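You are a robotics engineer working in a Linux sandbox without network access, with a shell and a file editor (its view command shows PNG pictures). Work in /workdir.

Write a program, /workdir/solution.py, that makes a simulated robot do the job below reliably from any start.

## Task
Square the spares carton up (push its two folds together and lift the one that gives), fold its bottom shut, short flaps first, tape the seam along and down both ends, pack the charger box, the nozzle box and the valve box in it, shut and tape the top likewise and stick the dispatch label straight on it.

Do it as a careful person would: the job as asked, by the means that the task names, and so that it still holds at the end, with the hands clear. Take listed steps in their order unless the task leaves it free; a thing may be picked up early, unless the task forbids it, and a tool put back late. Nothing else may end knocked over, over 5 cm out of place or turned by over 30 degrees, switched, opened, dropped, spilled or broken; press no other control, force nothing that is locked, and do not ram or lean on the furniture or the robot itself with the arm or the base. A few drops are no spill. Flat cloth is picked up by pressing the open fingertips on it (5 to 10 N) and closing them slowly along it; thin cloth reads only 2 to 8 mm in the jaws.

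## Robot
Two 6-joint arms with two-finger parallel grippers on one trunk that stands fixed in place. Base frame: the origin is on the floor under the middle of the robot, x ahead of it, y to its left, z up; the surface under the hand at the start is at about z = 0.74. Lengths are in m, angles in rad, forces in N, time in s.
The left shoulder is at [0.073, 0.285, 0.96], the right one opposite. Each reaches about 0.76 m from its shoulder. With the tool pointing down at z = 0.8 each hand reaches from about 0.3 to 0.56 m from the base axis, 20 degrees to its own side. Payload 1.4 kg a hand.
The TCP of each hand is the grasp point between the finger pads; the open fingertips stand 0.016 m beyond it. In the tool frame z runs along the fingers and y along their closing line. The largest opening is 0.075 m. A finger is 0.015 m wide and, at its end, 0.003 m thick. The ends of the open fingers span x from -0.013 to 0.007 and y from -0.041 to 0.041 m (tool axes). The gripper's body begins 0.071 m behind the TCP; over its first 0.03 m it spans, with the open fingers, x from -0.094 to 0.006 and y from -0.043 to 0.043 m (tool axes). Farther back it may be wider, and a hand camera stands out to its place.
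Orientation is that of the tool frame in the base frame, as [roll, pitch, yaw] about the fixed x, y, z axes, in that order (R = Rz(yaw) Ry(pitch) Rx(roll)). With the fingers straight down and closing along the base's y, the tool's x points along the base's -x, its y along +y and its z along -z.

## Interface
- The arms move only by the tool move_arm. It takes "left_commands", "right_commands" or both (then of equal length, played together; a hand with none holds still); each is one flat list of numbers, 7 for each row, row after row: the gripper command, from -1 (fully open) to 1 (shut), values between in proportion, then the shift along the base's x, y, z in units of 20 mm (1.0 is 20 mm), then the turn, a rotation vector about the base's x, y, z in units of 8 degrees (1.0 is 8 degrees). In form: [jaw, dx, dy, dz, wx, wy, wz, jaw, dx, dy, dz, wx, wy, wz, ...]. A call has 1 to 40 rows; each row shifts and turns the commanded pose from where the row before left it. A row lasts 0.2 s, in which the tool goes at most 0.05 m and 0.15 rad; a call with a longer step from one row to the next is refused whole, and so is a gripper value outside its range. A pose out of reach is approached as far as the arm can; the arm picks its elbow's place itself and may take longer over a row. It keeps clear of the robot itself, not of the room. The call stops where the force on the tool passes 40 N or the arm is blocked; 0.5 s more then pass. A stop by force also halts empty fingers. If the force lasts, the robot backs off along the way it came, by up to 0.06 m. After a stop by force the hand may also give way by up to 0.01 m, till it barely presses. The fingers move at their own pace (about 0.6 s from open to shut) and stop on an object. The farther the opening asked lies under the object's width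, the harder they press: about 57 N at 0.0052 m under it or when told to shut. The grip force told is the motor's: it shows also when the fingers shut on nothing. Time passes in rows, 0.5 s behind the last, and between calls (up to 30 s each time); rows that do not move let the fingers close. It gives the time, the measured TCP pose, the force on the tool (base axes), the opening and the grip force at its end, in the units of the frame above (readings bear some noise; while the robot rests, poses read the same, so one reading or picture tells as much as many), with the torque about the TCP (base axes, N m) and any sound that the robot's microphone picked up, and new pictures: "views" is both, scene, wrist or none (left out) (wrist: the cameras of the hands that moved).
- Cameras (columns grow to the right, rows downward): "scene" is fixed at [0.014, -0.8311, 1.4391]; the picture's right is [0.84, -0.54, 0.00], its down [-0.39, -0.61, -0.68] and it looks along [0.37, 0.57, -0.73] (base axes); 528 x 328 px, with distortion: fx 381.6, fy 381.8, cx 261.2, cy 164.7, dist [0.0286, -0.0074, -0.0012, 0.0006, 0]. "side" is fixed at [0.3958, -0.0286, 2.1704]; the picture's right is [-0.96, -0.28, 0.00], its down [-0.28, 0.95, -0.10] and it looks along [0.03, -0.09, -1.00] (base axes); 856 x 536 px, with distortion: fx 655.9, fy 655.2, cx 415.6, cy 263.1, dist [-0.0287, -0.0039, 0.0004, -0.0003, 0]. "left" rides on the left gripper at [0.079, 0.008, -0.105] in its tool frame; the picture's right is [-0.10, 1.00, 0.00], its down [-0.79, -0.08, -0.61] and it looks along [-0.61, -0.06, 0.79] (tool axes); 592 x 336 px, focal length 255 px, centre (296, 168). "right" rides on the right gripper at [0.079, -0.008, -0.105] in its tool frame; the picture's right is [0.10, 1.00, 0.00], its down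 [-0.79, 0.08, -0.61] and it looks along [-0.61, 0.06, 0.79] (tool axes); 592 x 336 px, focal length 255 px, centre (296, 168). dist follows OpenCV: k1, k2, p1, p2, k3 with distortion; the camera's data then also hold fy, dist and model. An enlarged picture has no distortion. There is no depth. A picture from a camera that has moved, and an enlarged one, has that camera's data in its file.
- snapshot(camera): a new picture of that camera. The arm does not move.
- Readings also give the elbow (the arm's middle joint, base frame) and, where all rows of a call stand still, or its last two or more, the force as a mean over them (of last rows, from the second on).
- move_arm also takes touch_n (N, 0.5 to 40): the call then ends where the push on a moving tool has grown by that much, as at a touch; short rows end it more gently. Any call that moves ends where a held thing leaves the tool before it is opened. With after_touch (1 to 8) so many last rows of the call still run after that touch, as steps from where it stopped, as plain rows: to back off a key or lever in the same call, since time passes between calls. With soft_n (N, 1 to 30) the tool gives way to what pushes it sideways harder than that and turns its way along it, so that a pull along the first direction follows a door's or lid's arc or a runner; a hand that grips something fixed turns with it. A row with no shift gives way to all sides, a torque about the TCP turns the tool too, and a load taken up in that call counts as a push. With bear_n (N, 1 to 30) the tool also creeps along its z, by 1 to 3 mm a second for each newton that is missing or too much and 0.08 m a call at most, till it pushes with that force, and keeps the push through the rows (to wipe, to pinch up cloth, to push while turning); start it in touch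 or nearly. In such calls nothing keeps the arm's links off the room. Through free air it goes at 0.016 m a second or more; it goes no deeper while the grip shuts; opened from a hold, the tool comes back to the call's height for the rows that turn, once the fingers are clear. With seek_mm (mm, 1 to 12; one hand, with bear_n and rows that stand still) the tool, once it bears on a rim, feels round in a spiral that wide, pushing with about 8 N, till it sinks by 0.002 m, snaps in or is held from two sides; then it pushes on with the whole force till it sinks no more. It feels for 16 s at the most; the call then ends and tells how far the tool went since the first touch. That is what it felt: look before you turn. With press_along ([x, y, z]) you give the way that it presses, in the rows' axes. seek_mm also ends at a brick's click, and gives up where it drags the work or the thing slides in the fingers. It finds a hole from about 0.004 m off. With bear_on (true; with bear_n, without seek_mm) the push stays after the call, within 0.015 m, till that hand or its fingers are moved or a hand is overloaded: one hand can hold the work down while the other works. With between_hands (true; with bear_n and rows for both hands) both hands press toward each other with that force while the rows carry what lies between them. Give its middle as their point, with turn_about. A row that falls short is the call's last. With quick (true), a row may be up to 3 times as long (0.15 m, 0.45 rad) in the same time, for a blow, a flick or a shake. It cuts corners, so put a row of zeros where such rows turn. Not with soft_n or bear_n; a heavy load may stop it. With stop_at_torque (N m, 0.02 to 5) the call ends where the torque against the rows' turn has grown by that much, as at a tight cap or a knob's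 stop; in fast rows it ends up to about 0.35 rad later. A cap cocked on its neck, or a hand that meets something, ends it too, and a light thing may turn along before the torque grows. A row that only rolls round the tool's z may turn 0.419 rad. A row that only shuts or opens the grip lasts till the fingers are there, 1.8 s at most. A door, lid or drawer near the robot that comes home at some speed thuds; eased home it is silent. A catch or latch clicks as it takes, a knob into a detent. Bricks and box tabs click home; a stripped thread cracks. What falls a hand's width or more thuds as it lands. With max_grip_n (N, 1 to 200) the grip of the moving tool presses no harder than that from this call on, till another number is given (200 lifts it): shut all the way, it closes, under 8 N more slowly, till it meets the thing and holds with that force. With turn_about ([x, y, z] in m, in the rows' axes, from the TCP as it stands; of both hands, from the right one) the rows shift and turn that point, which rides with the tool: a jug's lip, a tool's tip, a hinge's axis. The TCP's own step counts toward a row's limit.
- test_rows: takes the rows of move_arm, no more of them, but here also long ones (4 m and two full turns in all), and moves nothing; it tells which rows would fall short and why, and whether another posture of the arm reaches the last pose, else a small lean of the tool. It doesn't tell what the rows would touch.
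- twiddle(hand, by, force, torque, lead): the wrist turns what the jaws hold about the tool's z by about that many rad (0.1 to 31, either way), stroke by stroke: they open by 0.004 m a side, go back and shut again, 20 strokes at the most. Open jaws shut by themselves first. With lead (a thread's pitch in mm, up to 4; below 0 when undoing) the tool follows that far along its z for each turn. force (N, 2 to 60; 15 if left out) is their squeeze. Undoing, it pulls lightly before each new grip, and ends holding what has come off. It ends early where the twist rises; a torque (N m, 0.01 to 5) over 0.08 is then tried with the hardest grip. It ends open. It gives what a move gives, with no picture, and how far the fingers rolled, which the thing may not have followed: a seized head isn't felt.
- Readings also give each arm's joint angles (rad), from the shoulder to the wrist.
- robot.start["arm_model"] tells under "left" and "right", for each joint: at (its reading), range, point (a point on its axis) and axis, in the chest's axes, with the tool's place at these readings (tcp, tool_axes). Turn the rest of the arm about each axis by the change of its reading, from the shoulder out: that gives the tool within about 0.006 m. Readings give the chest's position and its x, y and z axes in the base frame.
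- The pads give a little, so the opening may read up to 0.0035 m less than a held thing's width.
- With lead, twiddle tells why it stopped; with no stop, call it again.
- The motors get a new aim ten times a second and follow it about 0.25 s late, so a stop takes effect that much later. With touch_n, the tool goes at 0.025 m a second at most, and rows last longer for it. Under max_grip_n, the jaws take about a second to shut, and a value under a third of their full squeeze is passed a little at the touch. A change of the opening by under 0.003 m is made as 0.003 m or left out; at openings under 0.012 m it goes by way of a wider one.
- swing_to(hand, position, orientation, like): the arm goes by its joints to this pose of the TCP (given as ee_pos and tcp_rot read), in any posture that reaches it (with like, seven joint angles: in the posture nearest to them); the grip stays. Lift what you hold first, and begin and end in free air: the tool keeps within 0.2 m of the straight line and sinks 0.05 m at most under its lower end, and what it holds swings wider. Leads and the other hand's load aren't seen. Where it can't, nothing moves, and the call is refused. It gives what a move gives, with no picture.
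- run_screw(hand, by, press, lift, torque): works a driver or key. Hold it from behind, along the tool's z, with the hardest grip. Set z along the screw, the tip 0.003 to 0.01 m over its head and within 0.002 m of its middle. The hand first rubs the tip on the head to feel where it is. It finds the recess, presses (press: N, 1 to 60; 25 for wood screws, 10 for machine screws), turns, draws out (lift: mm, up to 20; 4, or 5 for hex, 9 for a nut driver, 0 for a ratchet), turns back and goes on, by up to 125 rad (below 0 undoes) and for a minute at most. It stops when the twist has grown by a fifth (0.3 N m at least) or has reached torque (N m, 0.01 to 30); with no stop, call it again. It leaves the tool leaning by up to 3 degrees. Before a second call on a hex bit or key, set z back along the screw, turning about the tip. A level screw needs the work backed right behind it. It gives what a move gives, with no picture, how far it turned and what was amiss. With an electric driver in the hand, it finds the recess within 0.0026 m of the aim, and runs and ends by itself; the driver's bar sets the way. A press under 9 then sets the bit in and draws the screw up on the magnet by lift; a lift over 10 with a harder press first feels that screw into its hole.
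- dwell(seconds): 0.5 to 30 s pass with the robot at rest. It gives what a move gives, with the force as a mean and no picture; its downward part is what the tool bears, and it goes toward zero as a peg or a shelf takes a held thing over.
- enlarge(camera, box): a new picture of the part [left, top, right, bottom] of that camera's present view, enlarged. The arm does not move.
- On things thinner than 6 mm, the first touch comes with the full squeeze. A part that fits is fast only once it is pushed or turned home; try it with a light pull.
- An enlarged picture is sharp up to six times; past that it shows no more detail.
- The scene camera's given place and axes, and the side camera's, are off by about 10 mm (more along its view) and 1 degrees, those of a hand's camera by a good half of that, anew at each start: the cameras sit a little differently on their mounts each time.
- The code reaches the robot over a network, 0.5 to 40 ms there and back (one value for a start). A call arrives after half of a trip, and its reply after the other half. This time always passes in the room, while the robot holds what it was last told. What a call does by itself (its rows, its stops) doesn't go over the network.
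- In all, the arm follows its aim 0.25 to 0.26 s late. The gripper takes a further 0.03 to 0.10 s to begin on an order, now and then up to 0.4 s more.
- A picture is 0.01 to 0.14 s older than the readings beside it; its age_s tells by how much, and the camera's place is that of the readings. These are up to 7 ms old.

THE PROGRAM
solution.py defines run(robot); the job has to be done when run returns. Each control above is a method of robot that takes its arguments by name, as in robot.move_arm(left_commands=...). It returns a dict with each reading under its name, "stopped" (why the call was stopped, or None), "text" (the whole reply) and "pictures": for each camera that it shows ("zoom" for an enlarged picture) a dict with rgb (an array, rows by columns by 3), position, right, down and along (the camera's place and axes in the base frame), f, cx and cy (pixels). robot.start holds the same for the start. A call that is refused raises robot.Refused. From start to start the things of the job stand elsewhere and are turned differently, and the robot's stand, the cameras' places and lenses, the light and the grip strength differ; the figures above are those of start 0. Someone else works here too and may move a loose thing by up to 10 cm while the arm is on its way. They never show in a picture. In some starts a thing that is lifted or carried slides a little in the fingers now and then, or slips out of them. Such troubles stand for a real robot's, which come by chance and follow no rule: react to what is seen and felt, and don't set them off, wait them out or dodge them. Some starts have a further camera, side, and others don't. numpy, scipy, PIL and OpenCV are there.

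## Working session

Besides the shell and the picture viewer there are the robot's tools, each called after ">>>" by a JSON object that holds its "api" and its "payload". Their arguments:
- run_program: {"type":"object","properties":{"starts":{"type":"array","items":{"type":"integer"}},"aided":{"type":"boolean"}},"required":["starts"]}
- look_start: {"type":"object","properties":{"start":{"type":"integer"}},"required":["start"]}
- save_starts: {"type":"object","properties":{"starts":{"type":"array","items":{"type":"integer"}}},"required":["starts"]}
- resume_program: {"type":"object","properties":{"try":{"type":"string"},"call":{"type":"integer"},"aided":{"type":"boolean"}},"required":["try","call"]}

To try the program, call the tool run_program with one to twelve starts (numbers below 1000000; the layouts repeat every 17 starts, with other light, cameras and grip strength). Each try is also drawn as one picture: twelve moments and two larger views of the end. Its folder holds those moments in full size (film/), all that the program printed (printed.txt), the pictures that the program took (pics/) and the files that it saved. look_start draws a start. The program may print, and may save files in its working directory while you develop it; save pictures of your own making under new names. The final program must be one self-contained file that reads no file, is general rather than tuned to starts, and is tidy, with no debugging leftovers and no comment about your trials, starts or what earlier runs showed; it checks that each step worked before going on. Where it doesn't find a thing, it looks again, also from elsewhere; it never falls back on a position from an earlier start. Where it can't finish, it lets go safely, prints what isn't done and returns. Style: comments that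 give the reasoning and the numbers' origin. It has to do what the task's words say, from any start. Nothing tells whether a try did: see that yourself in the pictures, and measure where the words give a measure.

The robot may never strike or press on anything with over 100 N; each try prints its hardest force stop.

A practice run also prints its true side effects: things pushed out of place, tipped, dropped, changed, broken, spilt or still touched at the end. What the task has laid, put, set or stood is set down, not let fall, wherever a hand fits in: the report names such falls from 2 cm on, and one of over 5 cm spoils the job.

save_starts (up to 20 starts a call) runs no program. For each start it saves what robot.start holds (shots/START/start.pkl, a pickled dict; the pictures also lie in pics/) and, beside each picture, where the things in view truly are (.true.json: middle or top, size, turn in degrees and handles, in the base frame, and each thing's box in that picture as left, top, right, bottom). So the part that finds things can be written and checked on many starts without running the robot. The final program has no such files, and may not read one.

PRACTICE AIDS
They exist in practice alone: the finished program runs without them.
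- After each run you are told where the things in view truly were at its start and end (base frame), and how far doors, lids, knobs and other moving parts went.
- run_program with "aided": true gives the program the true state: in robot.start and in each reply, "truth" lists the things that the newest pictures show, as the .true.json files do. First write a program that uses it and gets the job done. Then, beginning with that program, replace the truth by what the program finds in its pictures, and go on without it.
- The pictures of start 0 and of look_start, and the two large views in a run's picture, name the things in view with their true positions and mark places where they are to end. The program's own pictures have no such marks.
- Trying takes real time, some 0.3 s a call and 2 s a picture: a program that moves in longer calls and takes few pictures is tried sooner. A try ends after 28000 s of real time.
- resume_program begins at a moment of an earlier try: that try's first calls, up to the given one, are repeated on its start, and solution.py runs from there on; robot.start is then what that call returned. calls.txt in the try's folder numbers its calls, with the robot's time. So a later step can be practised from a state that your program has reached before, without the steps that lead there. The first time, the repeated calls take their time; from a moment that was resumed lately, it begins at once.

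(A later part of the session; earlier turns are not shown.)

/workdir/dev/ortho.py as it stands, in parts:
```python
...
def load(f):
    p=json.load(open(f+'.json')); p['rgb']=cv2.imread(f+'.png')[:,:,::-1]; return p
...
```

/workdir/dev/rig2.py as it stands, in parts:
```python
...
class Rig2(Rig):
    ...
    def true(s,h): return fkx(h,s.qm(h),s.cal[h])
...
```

View /workdir/pics/sheet.png

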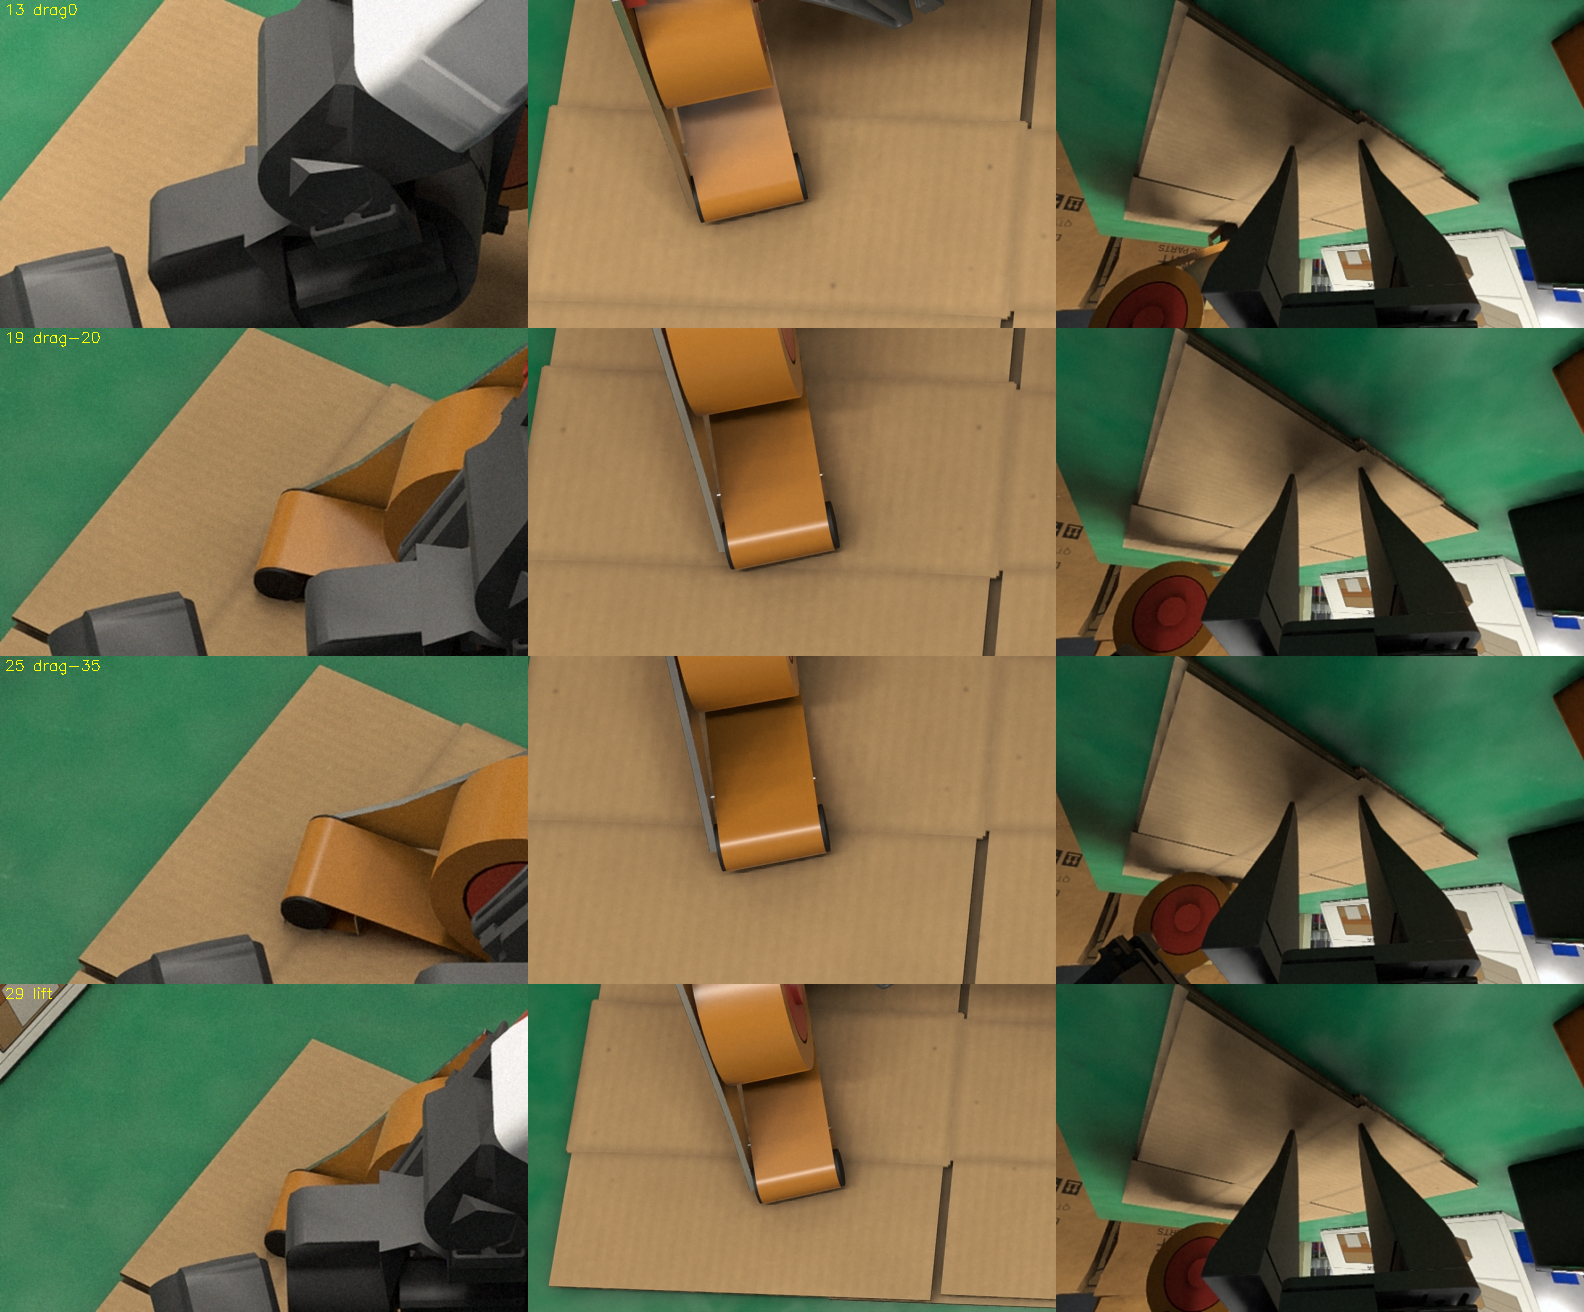

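```bash
cd /workdir; ls; ls runs dev; cat dev/base.py; cat dev/kin.py
```

```text
dev
pics
runs
shots
solution.py
start0
dev:
__pycache__
base.py
cal.pkl
calfit.py
calfit2.py
camfit.py
fiterr.py
fitkin.py
kin.py
l
ortho.py
rig2.py
sheet.py
t1.py

runs:
002_start16
004_start10
005_start10
006_start15
006_start4
007_start10
007_start27
007_start9
008_start10
009_start10
010_start10
011_start10
import numpy as np, json, time, os, sys, pickle
import cv2
from scipy.spatial.transform import Rotation as Rot
np.set_printoptions(precision=3, suppress=True, linewidth=200)
TABLE=0.74
D=np.deg2rad
def A(*a): return np.array(a,float)
def unit(v): v=np.asarray(v,float); return v/np.linalg.norm(v)
def rot(axis,ang): return Rot.from_rotvec(unit(axis)*ang).as_matrix()
def rv(R): return Rot.from_matrix(R).as_rotvec()
X,Y,Z=np.eye(3)
def frame(z,x=None,y=None):
    z=unit(z)
    if x is not None:
        x=unit(np.asarray(x,float)-z*np.dot(x,z)); y=np.cross(z,x)
    else:
        y=unit(np.asarray(y,float)-z*np.dot(y,z)); x=np.cross(y,z)
    return np.column_stack([x,y,z])
DOWN=frame(-Z,x=-X)
TIP=0.016
J=[0,1,3,4,5,6]
class Kin:
    def __init__(s,m,chest=(0,0,0.96)):
        c=np.array(chest)
        s.q0=np.array(m['at'])[J]; s.lim=np.array(m['range'])[J]
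        s.pt=np.array(m['point'])[J]+c; s.ax=np.array([unit(a) for a in np.array(m['axis'])[J]])
        s.p0=np.array(m['tcp'])+c; s.R0=Rot.from_matrix(np.array(m['tool_axes']).T).as_matrix()
    def chain(s,q):
        R=np.eye(3); t=np.zeros(3); pts=[]; axs=[]
        Rs=Rot.from_rotvec(s.ax*(np.asarray(q)-s.q0)[:,None]).as_matrix()
        for i in range(6):
            pts.append(R@s.pt[i]+t); axs.append(R@s.ax[i])
            t=t+R@(s.pt[i]-Rs[i]@s.pt[i]); R=R@Rs[i]
        return R@s.p0+t, R@s.R0, np.array(pts), np.array(axs)
    def fk(s,q): return s.chain(q)[:2]
    def ik(s,p,R,q,it=60):
        q=np.array(q,float)
        for _ in range(it):
            pp,RR,pts,axs=s.chain(q)
            e=np.r_[p-pp,0.2*rv(R@RR.T)]
            if np.linalg.norm(e)<1e-4: break
            Jm=np.vstack([np.cross(axs,pp-pts).T,0.2*axs.T])
            dq=Jm.T@np.linalg.solve(Jm@Jm.T+1e-4*np.eye(6),e)
            dq*=min(1,0.4/np.abs(dq).max())
            q=np.clip(q+dq,s.lim[:,0],s.lim[:,1])
        return q,np.linalg.norm(e)
    def margin(s,q): return np.minimum(q-s.lim[:,0],s.lim[:,1]-q)
def project(pic,P):
    P=np.atleast_2d(P)-np.array(pic['position'])
    z=P@np.array(pic['along']); x=P@np.array(pic['right'])/z; y=P@np.array(pic['down'])/z
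    if 'dist' in pic:
        k1,k2,p1,p2,k3=pic['dist']; r=x*x+y*y; f=1+k1*r+k2*r*r+k3*r**3
        x,y=x*f+2*p1*x*y+p2*(r+2*x*x),y*f+p1*(r+2*y*y)+2*p2*x*y
    return np.c_[pic['f']*x+pic['cx'],pic.get('fy',pic['f'])*y+pic['cy']]
def onplane(pic,uv,z):
    uv=np.atleast_2d(uv).astype(float)
    d=np.outer((uv[:,0]-pic['cx'])/pic['f'],pic['right'])+np.outer((uv[:,1]-pic['cy'])/pic.get('fy',pic['f']),pic['down'])+np.array(pic['along'])
    o=np.array(pic['position']); return o+d*((z-o[2])/d[:,2])[:,None]
class Rig:
    def __init__(s,robot,state=None):
        s.robot=robot; s.r=robot.start; s.n=0; s.logf=open('log.txt','w'); s.t0=time.time()
        s.cmd={h:s.pose(h) for h in ('left','right')}
        s.jaw={h:-1.0 for h in s.cmd}; s.mem={}
        s.cams={k:{a:b for a,b in v.items() if a!='rgb'} for k,v in robot.start['pictures'].items()}
        s.model=robot.start.get('arm_model')
        if state:
            st=pickle.load(open(state,'rb')); s.__dict__.update(st)
        s.kin={h:Kin(s.model[h]) for h in s.cmd}
    def save(s):
        pickle.dump({k:getattr(s,k) for k in('cmd','jaw','mem','cams','model','n')},open(f'state_{s.n}.pkl','wb'))
    def log(s,*a):
        print(f'[{s.n} {s.r["time_s"]:.0f}s]',*a,file=s.logf); s.logf.flush()
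    def call(s,name,**kw):
        r=getattr(s.robot,name)(**kw); s.n+=1
        if 'left_ee_pos' in r: s.r=r
        s.last=r
        return r
    def pose(s,h): return np.array(s.r[h+'_ee_pos']),Rot.from_euler('xyz',s.r[h+'_tcp_rot']).as_matrix()
    def q(s,h): return np.array(s.r[h+'_joint angles'])[J]
    def show(s,h,tag=''):
        p,R=s.pose(h); c,C=s.cmd[h]
        s.log(tag,h[0],'p',p,'err mm',np.round((p-c)*1e3,1),'deg',np.round(np.degrees(rv(R@C.T)),1),'F',np.array(s.r[h+'_ft_force']),'w',s.r[h+'_gripper_width'],'q',np.round(s.q(h),2))
    def move(s,left=None,right=None,v=0.15,w=0.6,hold=0,tag='',**kw):
        """each of left/right: a waypoint (p,R[,jaw]) or a list of them; None entries keep the value"""
        way={h:(x if isinstance(x,list) else [x]) for h,x in(('left',left),('right',right)) if x is not None}
        n=max(len(x) for x in way.values()); rows={h:[] for h in way}; path={h:[] for h in way}
        cur={h:s.cmd[h] for h in way}; jaw=dict(s.jaw)
        for i in range(n):
            seg={}; k=1
            for h,x in way.items():
                t=x[min(i,len(x)-1)]
                p=cur[h][0] if t[0] is None else np.array(t[0],float); R=cur[h][1] if t[1] is None else t[1]
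                if len(t)>2 and t[2] is not None: jaw[h]=t[2]
                seg[h]=(p-cur[h][0],rv(R@cur[h][1].T))
                k=max(k,int(np.ceil(max(np.linalg.norm(seg[h][0])/min(v*.2,.049),np.linalg.norm(seg[h][1])/min(w*.2,.148))-1e-6)))
            for h in way:
                for j in range(k):
                    rows[h].append([jaw[h],*(seg[h][0]/k/0.02),*(seg[h][1]/k/D(8))])
                    cur[h]=(cur[h][0]+seg[h][0]/k,Rot.from_rotvec(seg[h][1]/k).as_matrix()@cur[h][1]); path[h].append(cur[h])
        for h in way:
            for j in range(hold): rows[h].append([jaw[h]]+[0]*6); path[h].append(cur[h])
        m=len(next(iter(rows.values())))
        for a in range(0,m,40):
            r=s.call('move_arm',**{h+'_commands':[float(x) for row in rows[h][a:a+40] for x in row] for h in way},**kw)
            for h in way:
                s.cmd[h]=path[h][min(a+40,m)-1]; s.jaw[h]=rows[h][min(a+40,m)-1][0]
            extra=[l for l in r['text'].split('\n') if not l.startswith(('left_','right_','time_s','chest','left joints','right joints'))]
            if extra: s.log('TEXT',extra)
            if r['stopped']:
                s.log('STOP',r['stopped'])
                for h in way: s.cmd[h]=s.pose(h)
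                break
        for h in way: s.show(h,tag)
        s.save()
        return r
    def swing(s,h,p,R,like=None):
        kw={} if like is None else dict(like=[float(x) for x in np.insert(like,2,0)])
        r=s.call('swing_to',hand=h,position=[float(x) for x in p],orientation=[float(x) for x in Rot.from_matrix(R).as_euler('xyz')],**kw)
        s.cmd[h]=(np.array(p,float),R); s.show(h,'swing'); s.save(); return r
    def zoom(s,cam,c,rad):
        pic=s.cams[cam]; uv=project(pic,c)[0]; d=np.dot(np.array(c)-pic['position'],pic['along']); hh=pic['f']*rad/d; ww=hh*1.6
        W,H={'scene':(528,328),'side':(856,536)}[cam]
        ww=min(ww,W/2); hh=min(hh,H/2)
        u=np.clip(uv[0],ww,W-ww); v=np.clip(uv[1],hh,H-hh)
        r=s.call('enlarge',camera=cam,box=[int(u-ww),int(v-hh),int(u+ww),int(v+hh)]); s.save()
        return r['pictures']['zoom']
    def shot(s,name,c,rad=0.22,cams=('scene','side')):
        ims=[]
        for cam in cams:
            if cam in('left','right'): im=s.call('snapshot',camera=cam)['pictures'][cam]['rgb']; s.save()
            else: im=s.zoom(cam,c,rad)['rgb']
            ims.append(cv2.resize(np.asarray(im),(528,328),interpolation=cv2.INTER_AREA))
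        im=np.hstack(ims)[:,:,::-1].copy(); cv2.putText(im,f'{s.n} {name}',(4,14),0,0.5,(0,255,255),1)
        cv2.imwrite(f'shot_{s.n:03d}.png',im)
        s.truth(name)
    def things(s):
        return {t['name'].replace('spares carton','c'):t for t in (s.last if hasattr(s,'last') else s.robot.start).get('truth') or []}
    def truth(s,tag=''):
        T=s.things()
        if not T: return
        o=[]
        for n,t in T.items():
            if n in('c','red tape gun'): o.append(f"{n}:{t['centre']} y{t['yaw']:.0f} t{t['tilt']}")
            elif 'now' in t: o.append(''.join(w[0] for w in n.split()[1:])+f":{t['now']:.0f}")
        s.log('T',tag,' '.join(o))
        json.dump(T,open(f'truth_{s.n}.json','w'))
def tipose(tip,R): return (np.asarray(tip,float)-R[:,2]*TIP,R)
import numpy as np
from scipy.spatial.transform import Rotation as Rot
X,Y,Z=np.eye(3)
def Ry(a): c,s=np.cos(a),np.sin(a); return np.array([[c,0,s],[0,1,0],[-s,0,c]])
def Rz(a): c,s=np.cos(a),np.sin(a); return np.array([[c,-s,0],[s,c,0],[0,0,1]])
def Rx(a): c,s=np.cos(a),np.sin(a); return np.array([[1,0,0],[0,c,-s],[0,s,c]])
LIM=np.array([[-2.58309, 3.01942], [-1.53589, 2.05949], [0.03491, 3.05433], [-1.53589, 1.53589], [0.03491, 3.10669], [-2.05949, 2.05949]])
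UP,FORE,BEND,L3,L4,OFF=0.264,np.hypot(.245,.06),np.arctan2(.06,.245),0.074,0.1663,0.044
TOOL=np.column_stack([-Z,Y,X])
def chain(h,q):
    sg=1 if h=='right' else -1
    b=np.array([.06,-sg*.3,.96]); R1=Rz(sg*q[0]); sh=b+R1[:,0]*.02
    R2=R1@Ry(q[1]); el=sh+R2[:,2]*UP
    R3=R2@Ry(q[2]-np.pi/2); wr=el+R3@np.array([.245,0,.06])
    R4=R3@Ry(q[3]); w5=wr+R4[:,0]*L3
    R5=R4@Rz(-sg*(q[4]-np.pi/2)); R6=R5@Rx(sg*q[5])
    p=w5+R6@np.array([L4,0,-OFF])
    return p,R6@TOOL,np.array([b,sh,el,wr,w5,w5]),np.array([sg*Z,R1[:,1],R1[:,1],R1[:,1],-sg*R4[:,2],sg*R5[:,0]])
def fk(h,q): return chain(h,q)[:2]
def jac(h,q):
    p,R,pts,ax=chain(h,q); return np.vstack([np.cross(ax,p-pts).T,ax.T])
def ik(h,p,R):
    """returns q, and reach slack (m; negative: out of reach)"""
    sg=1 if h=='right' else -1
    w5=p-R[:,2]*L4-R[:,0]*OFF-np.array([.06,-sg*.3,.96])
    a=np.arctan2(w5[1],w5[0]); R6=Rz(-a)@R@TOOL.T
    z=R6[:,0]; pitch=np.arctan2(-z[2],z[0])
    if pitch<-2: pitch+=2*np.pi
    yaw=np.arcsin(np.clip(z[1],-1,1))
    M=Rz(-yaw)@Ry(-pitch)@R6; roll=np.arctan2(M[2,1],M[1,1])
    r=np.hypot(w5[0],w5[1])-.02-L3*np.cos(pitch); hgt=w5[2]+L3*np.sin(pitch)
    d=np.hypot(r,hgt); slack=UP+FORE-d
    c=np.clip((d*d-UP**2-FORE**2)/(2*UP*FORE),-1,1); e=np.arccos(c)
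    q2=np.arctan2(r,hgt)-np.arctan2(FORE*np.sin(e),UP+FORE*c)
    q3=e+BEND
    q4=pitch-(q2+q3-np.pi/2)
    return np.array([sg*a,q2,q3,q4,np.pi/2-sg*yaw,sg*roll]),slack
def margin(q): return np.minimum(q-LIM[:,0],LIM[:,1]-q)
```

```bash
cd /workdir; cat dev/rig2.py; cat dev/l; cat solution.py
```

```text
from base import *
import kin
def fkx(h,q,x):
    sg=1 if h=='right' else -1
    q=q+x['off']; dp=x['dp'].reshape(6,3)
    if 'E' not in x: x['E']=Rot.from_rotvec(x['dr'].reshape(6,3)).as_matrix()
    E=x['E']
    p=A(.06,-sg*.3,.96)+dp[0]; R=E[0]@kin.Rz(sg*q[0])
    p=p+R@(A(.02,0,0)+dp[1]); R=R@E[1]@kin.Ry(q[1])
    p=p+R@(A(0,0,.264)+dp[2]); R=R@E[2]@kin.Ry(q[2]-np.pi/2)
    p=p+R@(A(.245,0,.06)+dp[3]); R=R@E[3]@kin.Ry(q[3])
    p=p+R@(A(.074,0,0)+dp[4]); R=R@E[4]@kin.Rz(-sg*(q[4]-np.pi/2))
    p=p+R@dp[5]; R=R@E[5]@kin.Rx(sg*q[5])
    return p+R@A(.1663,0,-.044),R@kin.TOOL
LAG=A(.006,.013,.013,.017,.017,.016)
KP=A(80,80,80,10,10,10)
class Rig2(Rig):
    def __init__(s,robot,layout,state=None):
        s.des=None
        Rig.__init__(s,robot,state)
        cal=pickle.load(open('/workdir/dev/cal.pkl','rb')); s.cal={h:cal[(layout,h)] for h in s.cmd}
        if s.des is None:
            s.des={h:s.true(h) for h in s.cmd}; s.dir={h:np.zeros(6) for h in s.cmd}; s.bias={h:np.zeros(6) for h in s.cmd}
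            s.qd={h:s.qm(h) for h in s.cmd}; s.load={h:None for h in s.cmd}
    def save(s):
        pickle.dump({k:getattr(s,k) for k in('cmd','jaw','mem','cams','model','n','des','dir','bias','qd','load')},open(f'state_{s.n}.pkl','wb'))
    def qm(s,h): return kin.ik(h,*s.pose(h))[0]
    def true(s,h): return fkx(h,s.qm(h),s.cal[h])
    def toq(s,h,p,R):
        pr,Rr=p,R
        for _ in range(3):
            q,sl=kin.ik(h,pr,Rr); pt,Rt=fkx(h,q,s.cal[h]); pn,Rn=kin.fk(h,q); pr=p+pn-pt; Rr=R@Rt.T@Rn
        return kin.ik(h,pr,Rr)
    def show(s,h,tag=''):
        p,R=s.true(h); c,C=s.des[h]
        s.log(tag,h[0],p,'err',np.round((p-c)*1e3).astype(int),'deg',np.round(np.degrees(rv(R@C.T)),1),'F',np.round(s.r[h+'_ft_force']).astype(int),'w%.1f'%(s.r[h+'_gripper_width']*1e3),'q',np.round(s.q(h),2))
    def qcmd(s,h,q):
        q2=q+LAG*s.dir[h]+s.bias[h]
        if s.load[h] is not None:
            m,c=s.load[h]; p,R,pts,ax=kin.chain(h,q)
            q2=q2+np.einsum('ij,ij->i',ax,np.cross(p+R@c-pts,Z*9.8*m))/KP
        return np.clip(q2,kin.LIM[:,0]+.005,kin.LIM[:,1]-.005)
    def move(s,left=None,right=None,v=0.15,w=0.6,hold=0,tag='',joint=False,quiet=False,**kw):
        way={h:(x if isinstance(x,list) else [x]) for h,x in(('left',left),('right',right)) if x is not None}
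        n=max(len(x) for x in way.values()); path={h:[] for h in way}
        cur={h:s.des[h] for h in way}; jaw=dict(s.jaw); warn=set()
        for i in range(n):
            seg={}; k=1
            for h,x in way.items():
                t=x[min(i,len(x)-1)]
                p=cur[h][0] if t[0] is None else np.array(t[0],float); R=cur[h][1] if t[1] is None else t[1]
                if len(t)>2 and t[2] is not None: jaw[h]=t[2]
                seg[h]=(cur[h],(p,R),p-cur[h][0],rv(R@cur[h][1].T)); cur[h]=(p,R)
                k=max(k,int(np.ceil(max(np.linalg.norm(seg[h][2])/(v*.2),np.linalg.norm(seg[h][3])/(w*.2))-1e-6)))
            for h in way:
                a,b,dp,dr=seg[h]
                if joint: qa,qb=s.toq(h,*a)[0],s.toq(h,*b)[0]
                for j in range(1,k+1):
                    if joint: q=qa+(qb-qa)*j/k; pose=fkx(h,q,s.cal[h])
                    else:
                        pose=(a[0]+dp*j/k,Rot.from_rotvec(dr*j/k).as_matrix()@a[1]); q,sl=s.toq(h,*pose)
                        if sl<0: warn.add(h+' reach')
                    for jj in np.where(kin.margin(q)<0)[0]: warn.add(f'{h} J{jj+1}')
                    path[h].append((q,pose,jaw[h]))
        if warn: s.log('WARN',warn)
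        for h in way: path[h]+=[path[h][-1]]*hold
        rows={h:[] for h in way}; st=[]; cmd=dict(s.cmd)
        for i in range(len(next(iter(path.values())))):
            d={}
            for h in way:
                q,pose,jw=path[h][i]
                s.dir[h]=np.clip(s.dir[h]+(q-s.qd[h])/0.003,-1,1); s.qd[h]=q
                p,R=kin.fk(h,s.qcmd(h,q)); d[h]=(p-cmd[h][0],rv(R@cmd[h][1].T))
            k=int(np.ceil(max(1,*[max(np.linalg.norm(a)/.049,np.linalg.norm(b)/.148) for a,b in d.values()])))
            for j in range(k):
                for h in way:
                    rows[h].append([path[h][i][2],*(d[h][0]/k/.02),*(d[h][1]/k/D(8))])
                    cmd[h]=(cmd[h][0]+d[h][0]/k,Rot.from_rotvec(d[h][1]/k).as_matrix()@cmd[h][1])
                st.append(dict(cmd))
        m=len(st)
        for a in range(0,m,40):
            r=s.call('move_arm',**{h+'_commands':[float(x) for row in rows[h][a:a+40] for x in row] for h in way},**kw)
            for h in way: s.cmd[h]=st[min(a+40,m)-1][h]; s.jaw[h]=rows[h][min(a+40,m)-1][0]; s.des[h]=cur[h]
            extra=[l for l in r['text'].split('\n') if not l.startswith(('left_','right_','time_s','chest','left joints','right joints'))]
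            if extra: s.log('TEXT',extra)
            if r['stopped']:
                s.log('STOP',r['stopped'])
                for h in way: s.cmd[h]=s.pose(h); s.des[h]=s.true(h); s.qd[h]=s.qm(h); s.dir[h]*=0
                break
        if not quiet:
            for h in way: s.show(h,tag)
        s.save()
        return r
    def trim(s,*hs):
        for h in hs: s.bias[h]=s.bias[h]-(s.qm(h)-s.qd[h])
        for h in hs:
            e=s.qd[h]-s.qm(h); flip=(np.abs(e)>0.004)&(e*s.dir[h]<0)
            s.dir[h][flip]=np.sign(e[flip]); s.bias[h][flip]-=e[flip]*0.5
        return s.move(**{h:(None,None) for h in hs},tag='trim')
    def park(s,h,q=(-.7,-.3,2.0,1.2,1.57,0)): s.move(**{h:fkx(h,np.array(q),s.cal[h])},joint=True,v=0.2,w=0.7,quiet=True)
ROLLER=A(0.136,0.053,0)
def gunR(lead,lean):
    """gun axes (f,l,axis) for travel direction lead (horizontal); lean 0: points down, 90: points against the travel"""
    lead=unit(lead); f=-Z*np.cos(D(lean))-lead*np.sin(D(lean)); l=lead*np.cos(D(lean))-Z*np.sin(D(lean))
    return np.column_stack([f,l,np.cross(f,l)])
def guntool(g,roller,G):
    gp,T=g.mem['grip']; return (np.asarray(roller)+G@(gp-ROLLER),G@T)
def gunnow(g):
    gp,T=g.mem['grip']; p,R=g.true('right'); G=R@T.T; return p+G@(ROLLER-gp),G
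def pickgun(g,beta=25,f0=-0.058):
    h='right'
    t=g.things()['red tape gun']; a=D(t['yaw']); f=A(np.cos(a),np.sin(a),0); l=np.cross(-Z,f); c=np.array(t['centre'])
    G=np.column_stack([f,l,-Z]); gp=A(f0,0.0175,0.004); b=D(beta); T=frame(A(np.sin(b),0,np.cos(b)),x=-X)
    g.mem['grip']=(gp,T); p=c+G@gp; R=G@T; g.mem['gunhome']=(p,R)
    g.move(right=(p-R[:,2]*0.1,R,-0.5),joint=True,v=0.2)
    g.move(right=(p-R[:,2]*0.03,R)); g.move(right=(p,R),v=0.05)
    g.move(right=(p,R,1),hold=5)
    g.load[h]=(0.55,T.T@(A(0.015,0,0)-gp))
    g.move(right=(p+Z*0.12,R),v=0.08)
#!/bin/bash
d=$(ls -d /workdir/runs/* | tail -1); python3 /workdir/dev/sheet.py $d ${1:-2}; cut -c1-${2:-260} $d/log.txt
import sys; sys.path.insert(0,'/workdir/dev')
from rig2 import *
def run(robot):
    g=Rig2(robot,10,'/workdir/runs/009_start10/state_5.pkl'); h='right'
    lead=A(np.cos(D(15)),np.sin(D(15)),0); r=A(0.40,-0.30,0.754+0.012); G=gunR(lead,0)
    RL=frame(A(0.3,-0.4,-1),x=A(-1,1,0)); t=A(0.40,-0.04,0.752)
    g.move(right=guntool(g,r+Z*0.08,gunR(lead,-10)),left=(*tipose(t+Z*0.1,RL),0),joint=True)
    g.move(right=guntool(g,r+Z*0.02,G),left=tipose(t-Z*0.03,RL),v=0.08); g.log(g.qm(h)-g.qd[h],gunnow(g)[0])
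    for lean in(0,-20,-35):
        G=gunR(lead,lean)
        g.move(right=guntool(g,r+Z*0.01,G),v=0.06)
        g.move(right=guntool(g,r-Z*0.035,G),v=0.04,hold=3); g.log(gunnow(g)[0])
        r=r+lead*0.035
        g.move(right=guntool(g,r-Z*0.035,G),v=0.03); g.log(gunnow(g)[0]); g.truth()
        g.shot('drag%d'%lean,r+Z*0.02,0.08,('scene','side','left'))
    g.move(right=guntool(g,r+Z*0.03+lead*0.01,gunR(lead,0)),v=0.03); g.log(gunnow(g)[0]); g.truth()
    g.shot('lift',r+Z*0.03,0.1,('scene','side','left'))
```

View /workdir/start0/pics/000_scene.png

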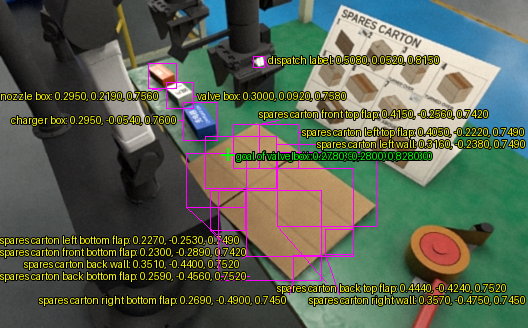

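View /workdir/start0/pics/000_side.png

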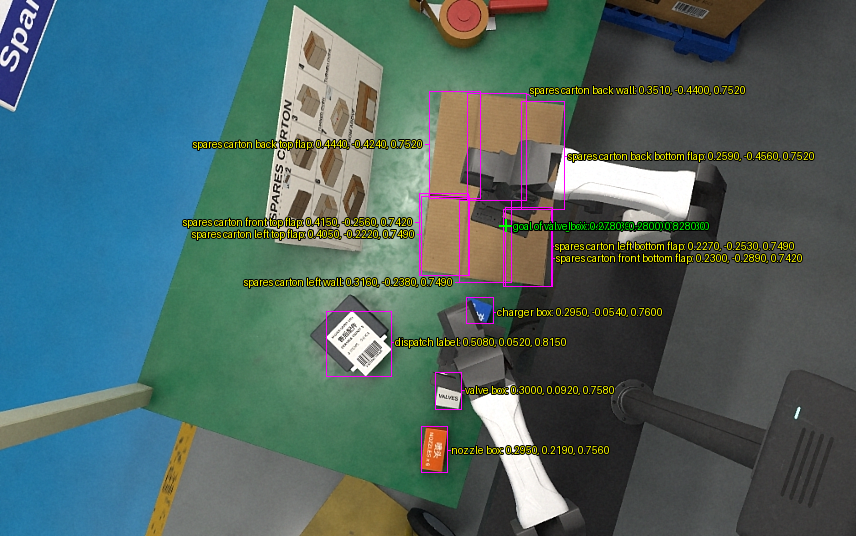

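```bash
cd /workdir; ls shots/10 shots/10/pics; python3 - <<'E'
import json,glob
t=json.load(open(glob.glob('shots/10/pics/*side.true.json')[0]))
for x in (t if isinstance(t,list) else t['things']):
    x.pop('box',None); print(x)
E
ls runs/011_start10; cat runs/011_start10/printed.txt | head
```

```text
shots/10:
pics
start.pkl

shots/10/pics:
000_left.json
000_left.png
000_left.true.json
000_right.json
000_right.png
000_right.true.json
000_scene.json
000_scene.png
000_scene.true.json
000_side.json
000_side.png
000_side.true.json
{'name': 'spares carton', 'centre': [0.445, -0.135, 0.742], 'size': [0.24, 0.101, 0.004], 'yaw': -90.0, 'tilt': 0, 'foot_top_z': [0.74, 0.743]}
{'name': 'charger box', 'centre': [0.581, 0.213, 0.76], 'size': [0.105, 0.055, 0.04], 'yaw': -68.0, 'tilt': 0, 'foot_top_z': [0.74, 0.78]}
{'name': 'spares carton inside', 'top': [0.4, -0.135, 0.828], 'size': [0.228, 0.158], 'yaw': -90.0}
{'name': 'nozzle box', 'centre': [0.454, 0.089, 0.756], 'size': [0.085, 0.045, 0.032], 'yaw': -167.0, 'tilt': 0, 'foot_top_z': [0.74, 0.772]}
{'name': 'valve box', 'centre': [0.403, 0.227, 0.758], 'size': [0.05, 0.07, 0.036], 'yaw': -20.0, 'tilt': 0, 'foot_top_z': [0.74, 0.776]}
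{'name': 'dispatch label', 'centre': [0.58, 0.07, 0.815], 'size': [0.076, 0.114, 0.0], 'yaw': -90.0, 'tilt': 0, 'foot_top_z': [0.814, 0.816]}
{'name': 'spares carton front bottom flap', 'centre': [0.351, -0.135, 0.742], 'handles': [[0.316, -0.096, 0.742]], 'moves': 'turns', 'axis': [0.0, 1.0, 0.0], 'pivot': [0.394, -0.135, 0.742], 'now': 0.0, 'shut_open': [90.0, 0.0]}
{'name': 'spares carton left bottom flap', 'centre': [0.355, -0.1, 0.749], 'handles': [[0.32, -0.127, 0.75]], 'moves': 'turns', 'axis': [0.0, -1.0, 0.03], 'pivot': [0.398, -0.1, 0.749], 'now': 0.0, 'shut_open': [90.0, 0.0]}
{'name': 'spares carton back bottom flap', 'centre': [0.351, -0.305, 0.752], 'handles': [[0.316, -0.344, 0.752]], 'moves': 'turns', 'axis': [0.0, -1.0, 0.0], 'pivot': [0.394, -0.305, 0.752], 'now': 0.0, 'shut_open': [90.0, 0.0]}
{'name': 'spares carton left wall', 'centre': [0.445, -0.1, 0.749], 'moves': 'turns', 'axis': [-1.0, 0.0, 0.0], 'pivot': [0.445, -0.185, 0.75], 'now': 2.0, 'shut_open': [90.0, 0.0]}
{'name': 'spares carton back wall', 'centre': [0.445, -0.305, 0.752], 'moves': 'turns', 'axis': [-1.0, 0.0, 0.0], 'pivot': [0.445, -0.425, 0.75], 'now': 178.0, 'shut_open': [90.0, 0.0]}
{'name': 'spares carton front top flap', 'centre': [0.539, -0.135, 0.742], 'handles': [[0.574, -0.135, 0.742]], 'moves': 'turns', 'axis': [0.0, -1.0, 0.0], 'pivot': [0.496, -0.135, 0.742], 'now': 0.0, 'shut_open': [90.0, 0.0]}
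{'name': 'spares carton left top flap', 'centre': [0.535, -0.1, 0.749], 'handles': [[0.57, -0.1, 0.749]], 'moves': 'turns', 'axis': [0.0, 1.0, -0.03], 'pivot': [0.492, -0.1, 0.749], 'now': 0.0, 'shut_open': [90.0, 0.0]}
{'name': 'spares carton back top flap', 'centre': [0.539, -0.305, 0.752], 'handles': [[0.574, -0.305, 0.752]], 'moves': 'turns', 'axis': [0.0, 1.0, 0.0], 'pivot': [0.496, -0.305, 0.752], 'now': 0.0, 'shut_open': [90.0, 0.0]}
{'name': 'label feeder', 'centre': [0.606, 0.07, 0.777], 'size': [0.12, 0.118, 0.075], 'yaw': -90.0, 'tilt': 0, 'foot_top_z': [0.74, 0.815]}
{'name': 'red tape gun', 'centre': [0.479, -0.576, 0.769], 'size': [0.307, 0.125, 0.058], 'yaw': 10.0, 'tilt': 0, 'foot_top_z': [0.74, 0.798], 'handles': [[0.39, -0.609, 0.769]]}
calls.txt
film
film.png
log.txt
pics
printed.txt
shot_013.png
shot_019.png
shot_025.png
shot_029.png
solution.py
state_10.pkl
state_11.pkl
state_12.pkl
state_13.pkl
state_14.pkl
state_15.pkl
state_16.pkl
state_17.pkl
state_18.pkl
state_19.pkl
state_20.pkl
state_21.pkl
state_22.pkl
state_23.pkl
state_24.pkl
state_25.pkl
state_26.pkl
state_27.pkl
state_28.pkl
state_29.pkl
state_6.pkl
state_7.pkl
state_8.pkl
state_9.pkl
truth_10.json
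truth_13.json
truth_16.json
truth_19.json
truth_22.json
truth_25.json
truth_26.json
truth_29.json
```

```bash
cd /workdir; cat > dev/layouts.py <<'E'
import json,glob,numpy as np,cv2
ims=[]
for s in range(17):
    T={}
    for f in glob.glob(f'/workdir/shots/{s}/pics/*.true.json'):
        t=json.load(open(f))
        for x in (t if isinstance(t,list) else t['things']): T[x['name']]=x
    im=np.full((300,400,3),255,np.uint8)
    def P(p): return (int(200-(p[1]+0.18)*330),int(290-p[0]*330))
    def rect(c,yaw,a,b,col,off=(0,0)):
        u=np.array([np.cos(np.radians(yaw)),np.sin(np.radians(yaw))]); v=np.array([-u[1],u[0]]); c=np.array(c[:2])+u*off[0]+v*off[1]
        cv2.polylines(im,[np.array([P(c+u*i*a/2+v*j*b/2) for i,j in((1,1),(1,-1),(-1,-1),(-1,1))])],True,col,1)
    c=T['spares carton']; rect(c['centre'],c['yaw'],.41,.276,(0,90,160),(0.085,0)); rect(c['centre'],c['yaw'],.24,.1,(0,90,160))
    for n,a,b,col in(('charger box',.105,.055,(255,0,0)),('nozzle box',.085,.045,(0,128,255)),('valve box',.05,.07,(90,90,90))):
        if n in T: rect(T[n]['centre'],T[n]['yaw'],a,b,col)
    for n in T:
        if 'feeder' in n or 'dispenser' in n: rect(T[n]['centre'],T[n]['yaw'],.12,.118,(0,0,0))
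    if 'dispatch label' in T: l=T['dispatch label']; rect(l['centre'],l['yaw'],.076,.114,(200,0,200)); rect(l['centre'],l['yaw'],.12,.118,(0,0,0),(0,0.026))
    if 'red tape gun' in T: l=T['red tape gun']; rect(l['centre'],l['yaw'],.31,.13,(0,0,255))
    for y in(.3,-.3): cv2.circle(im,P((.06,y)),8,(0,0,0),-1)
    cv2.putText(im,str(s),(4,14),0,.5,(0,0,0))
    ims.append(im)
ims.append(np.zeros_like(ims[0]))
cv2.imwrite('/workdir/pics/layouts.png',np.vstack([np.hstack(ims[i:i+3]) for i in range(0,18,3)]))
print(list(T))
E
python3 dev/layouts.py
```

```text
Traceback (most recent call last):
  File "/workdir/dev/layouts.py", line 13, in <module>
    c=T['spares carton']; rect(c['centre'],c['yaw'],.41,.276,(0,90,160),(0.085,0)); rect(c['centre'],c['yaw'],.24,.1,(0,90,160))
      ~^^^^^^^^^^^^^^^^^
KeyError: 'spares carton'
```

View /workdir/pics/layouts.png

```text
The path /workdir/pics/layouts.png does not exist. Please provide a valid path.
```

```bash
cd /workdir; sed -i "s/    c=T\['spares carton'\]; /    if 'spares carton' not in T: T['spares carton']=dict(centre=[0,0,0],yaw=0); print(s,'no carton')\n    c=T['spares carton']; /" dev/layouts.py; python3 dev/layouts.py
```

```text
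4 no carton
5 no carton
['spares carton', 'charger box', 'spares carton inside', 'nozzle box', 'valve box', 'dispatch label', 'spares carton left bottom flap', 'spares carton front bottom flap', 'spares carton left wall', 'spares carton back bottom flap', 'spares carton back wall', 'spares carton left top flap', 'spares carton right bottom flap', 'spares carton front top flap', 'spares carton back top flap', 'red tape gun']
```

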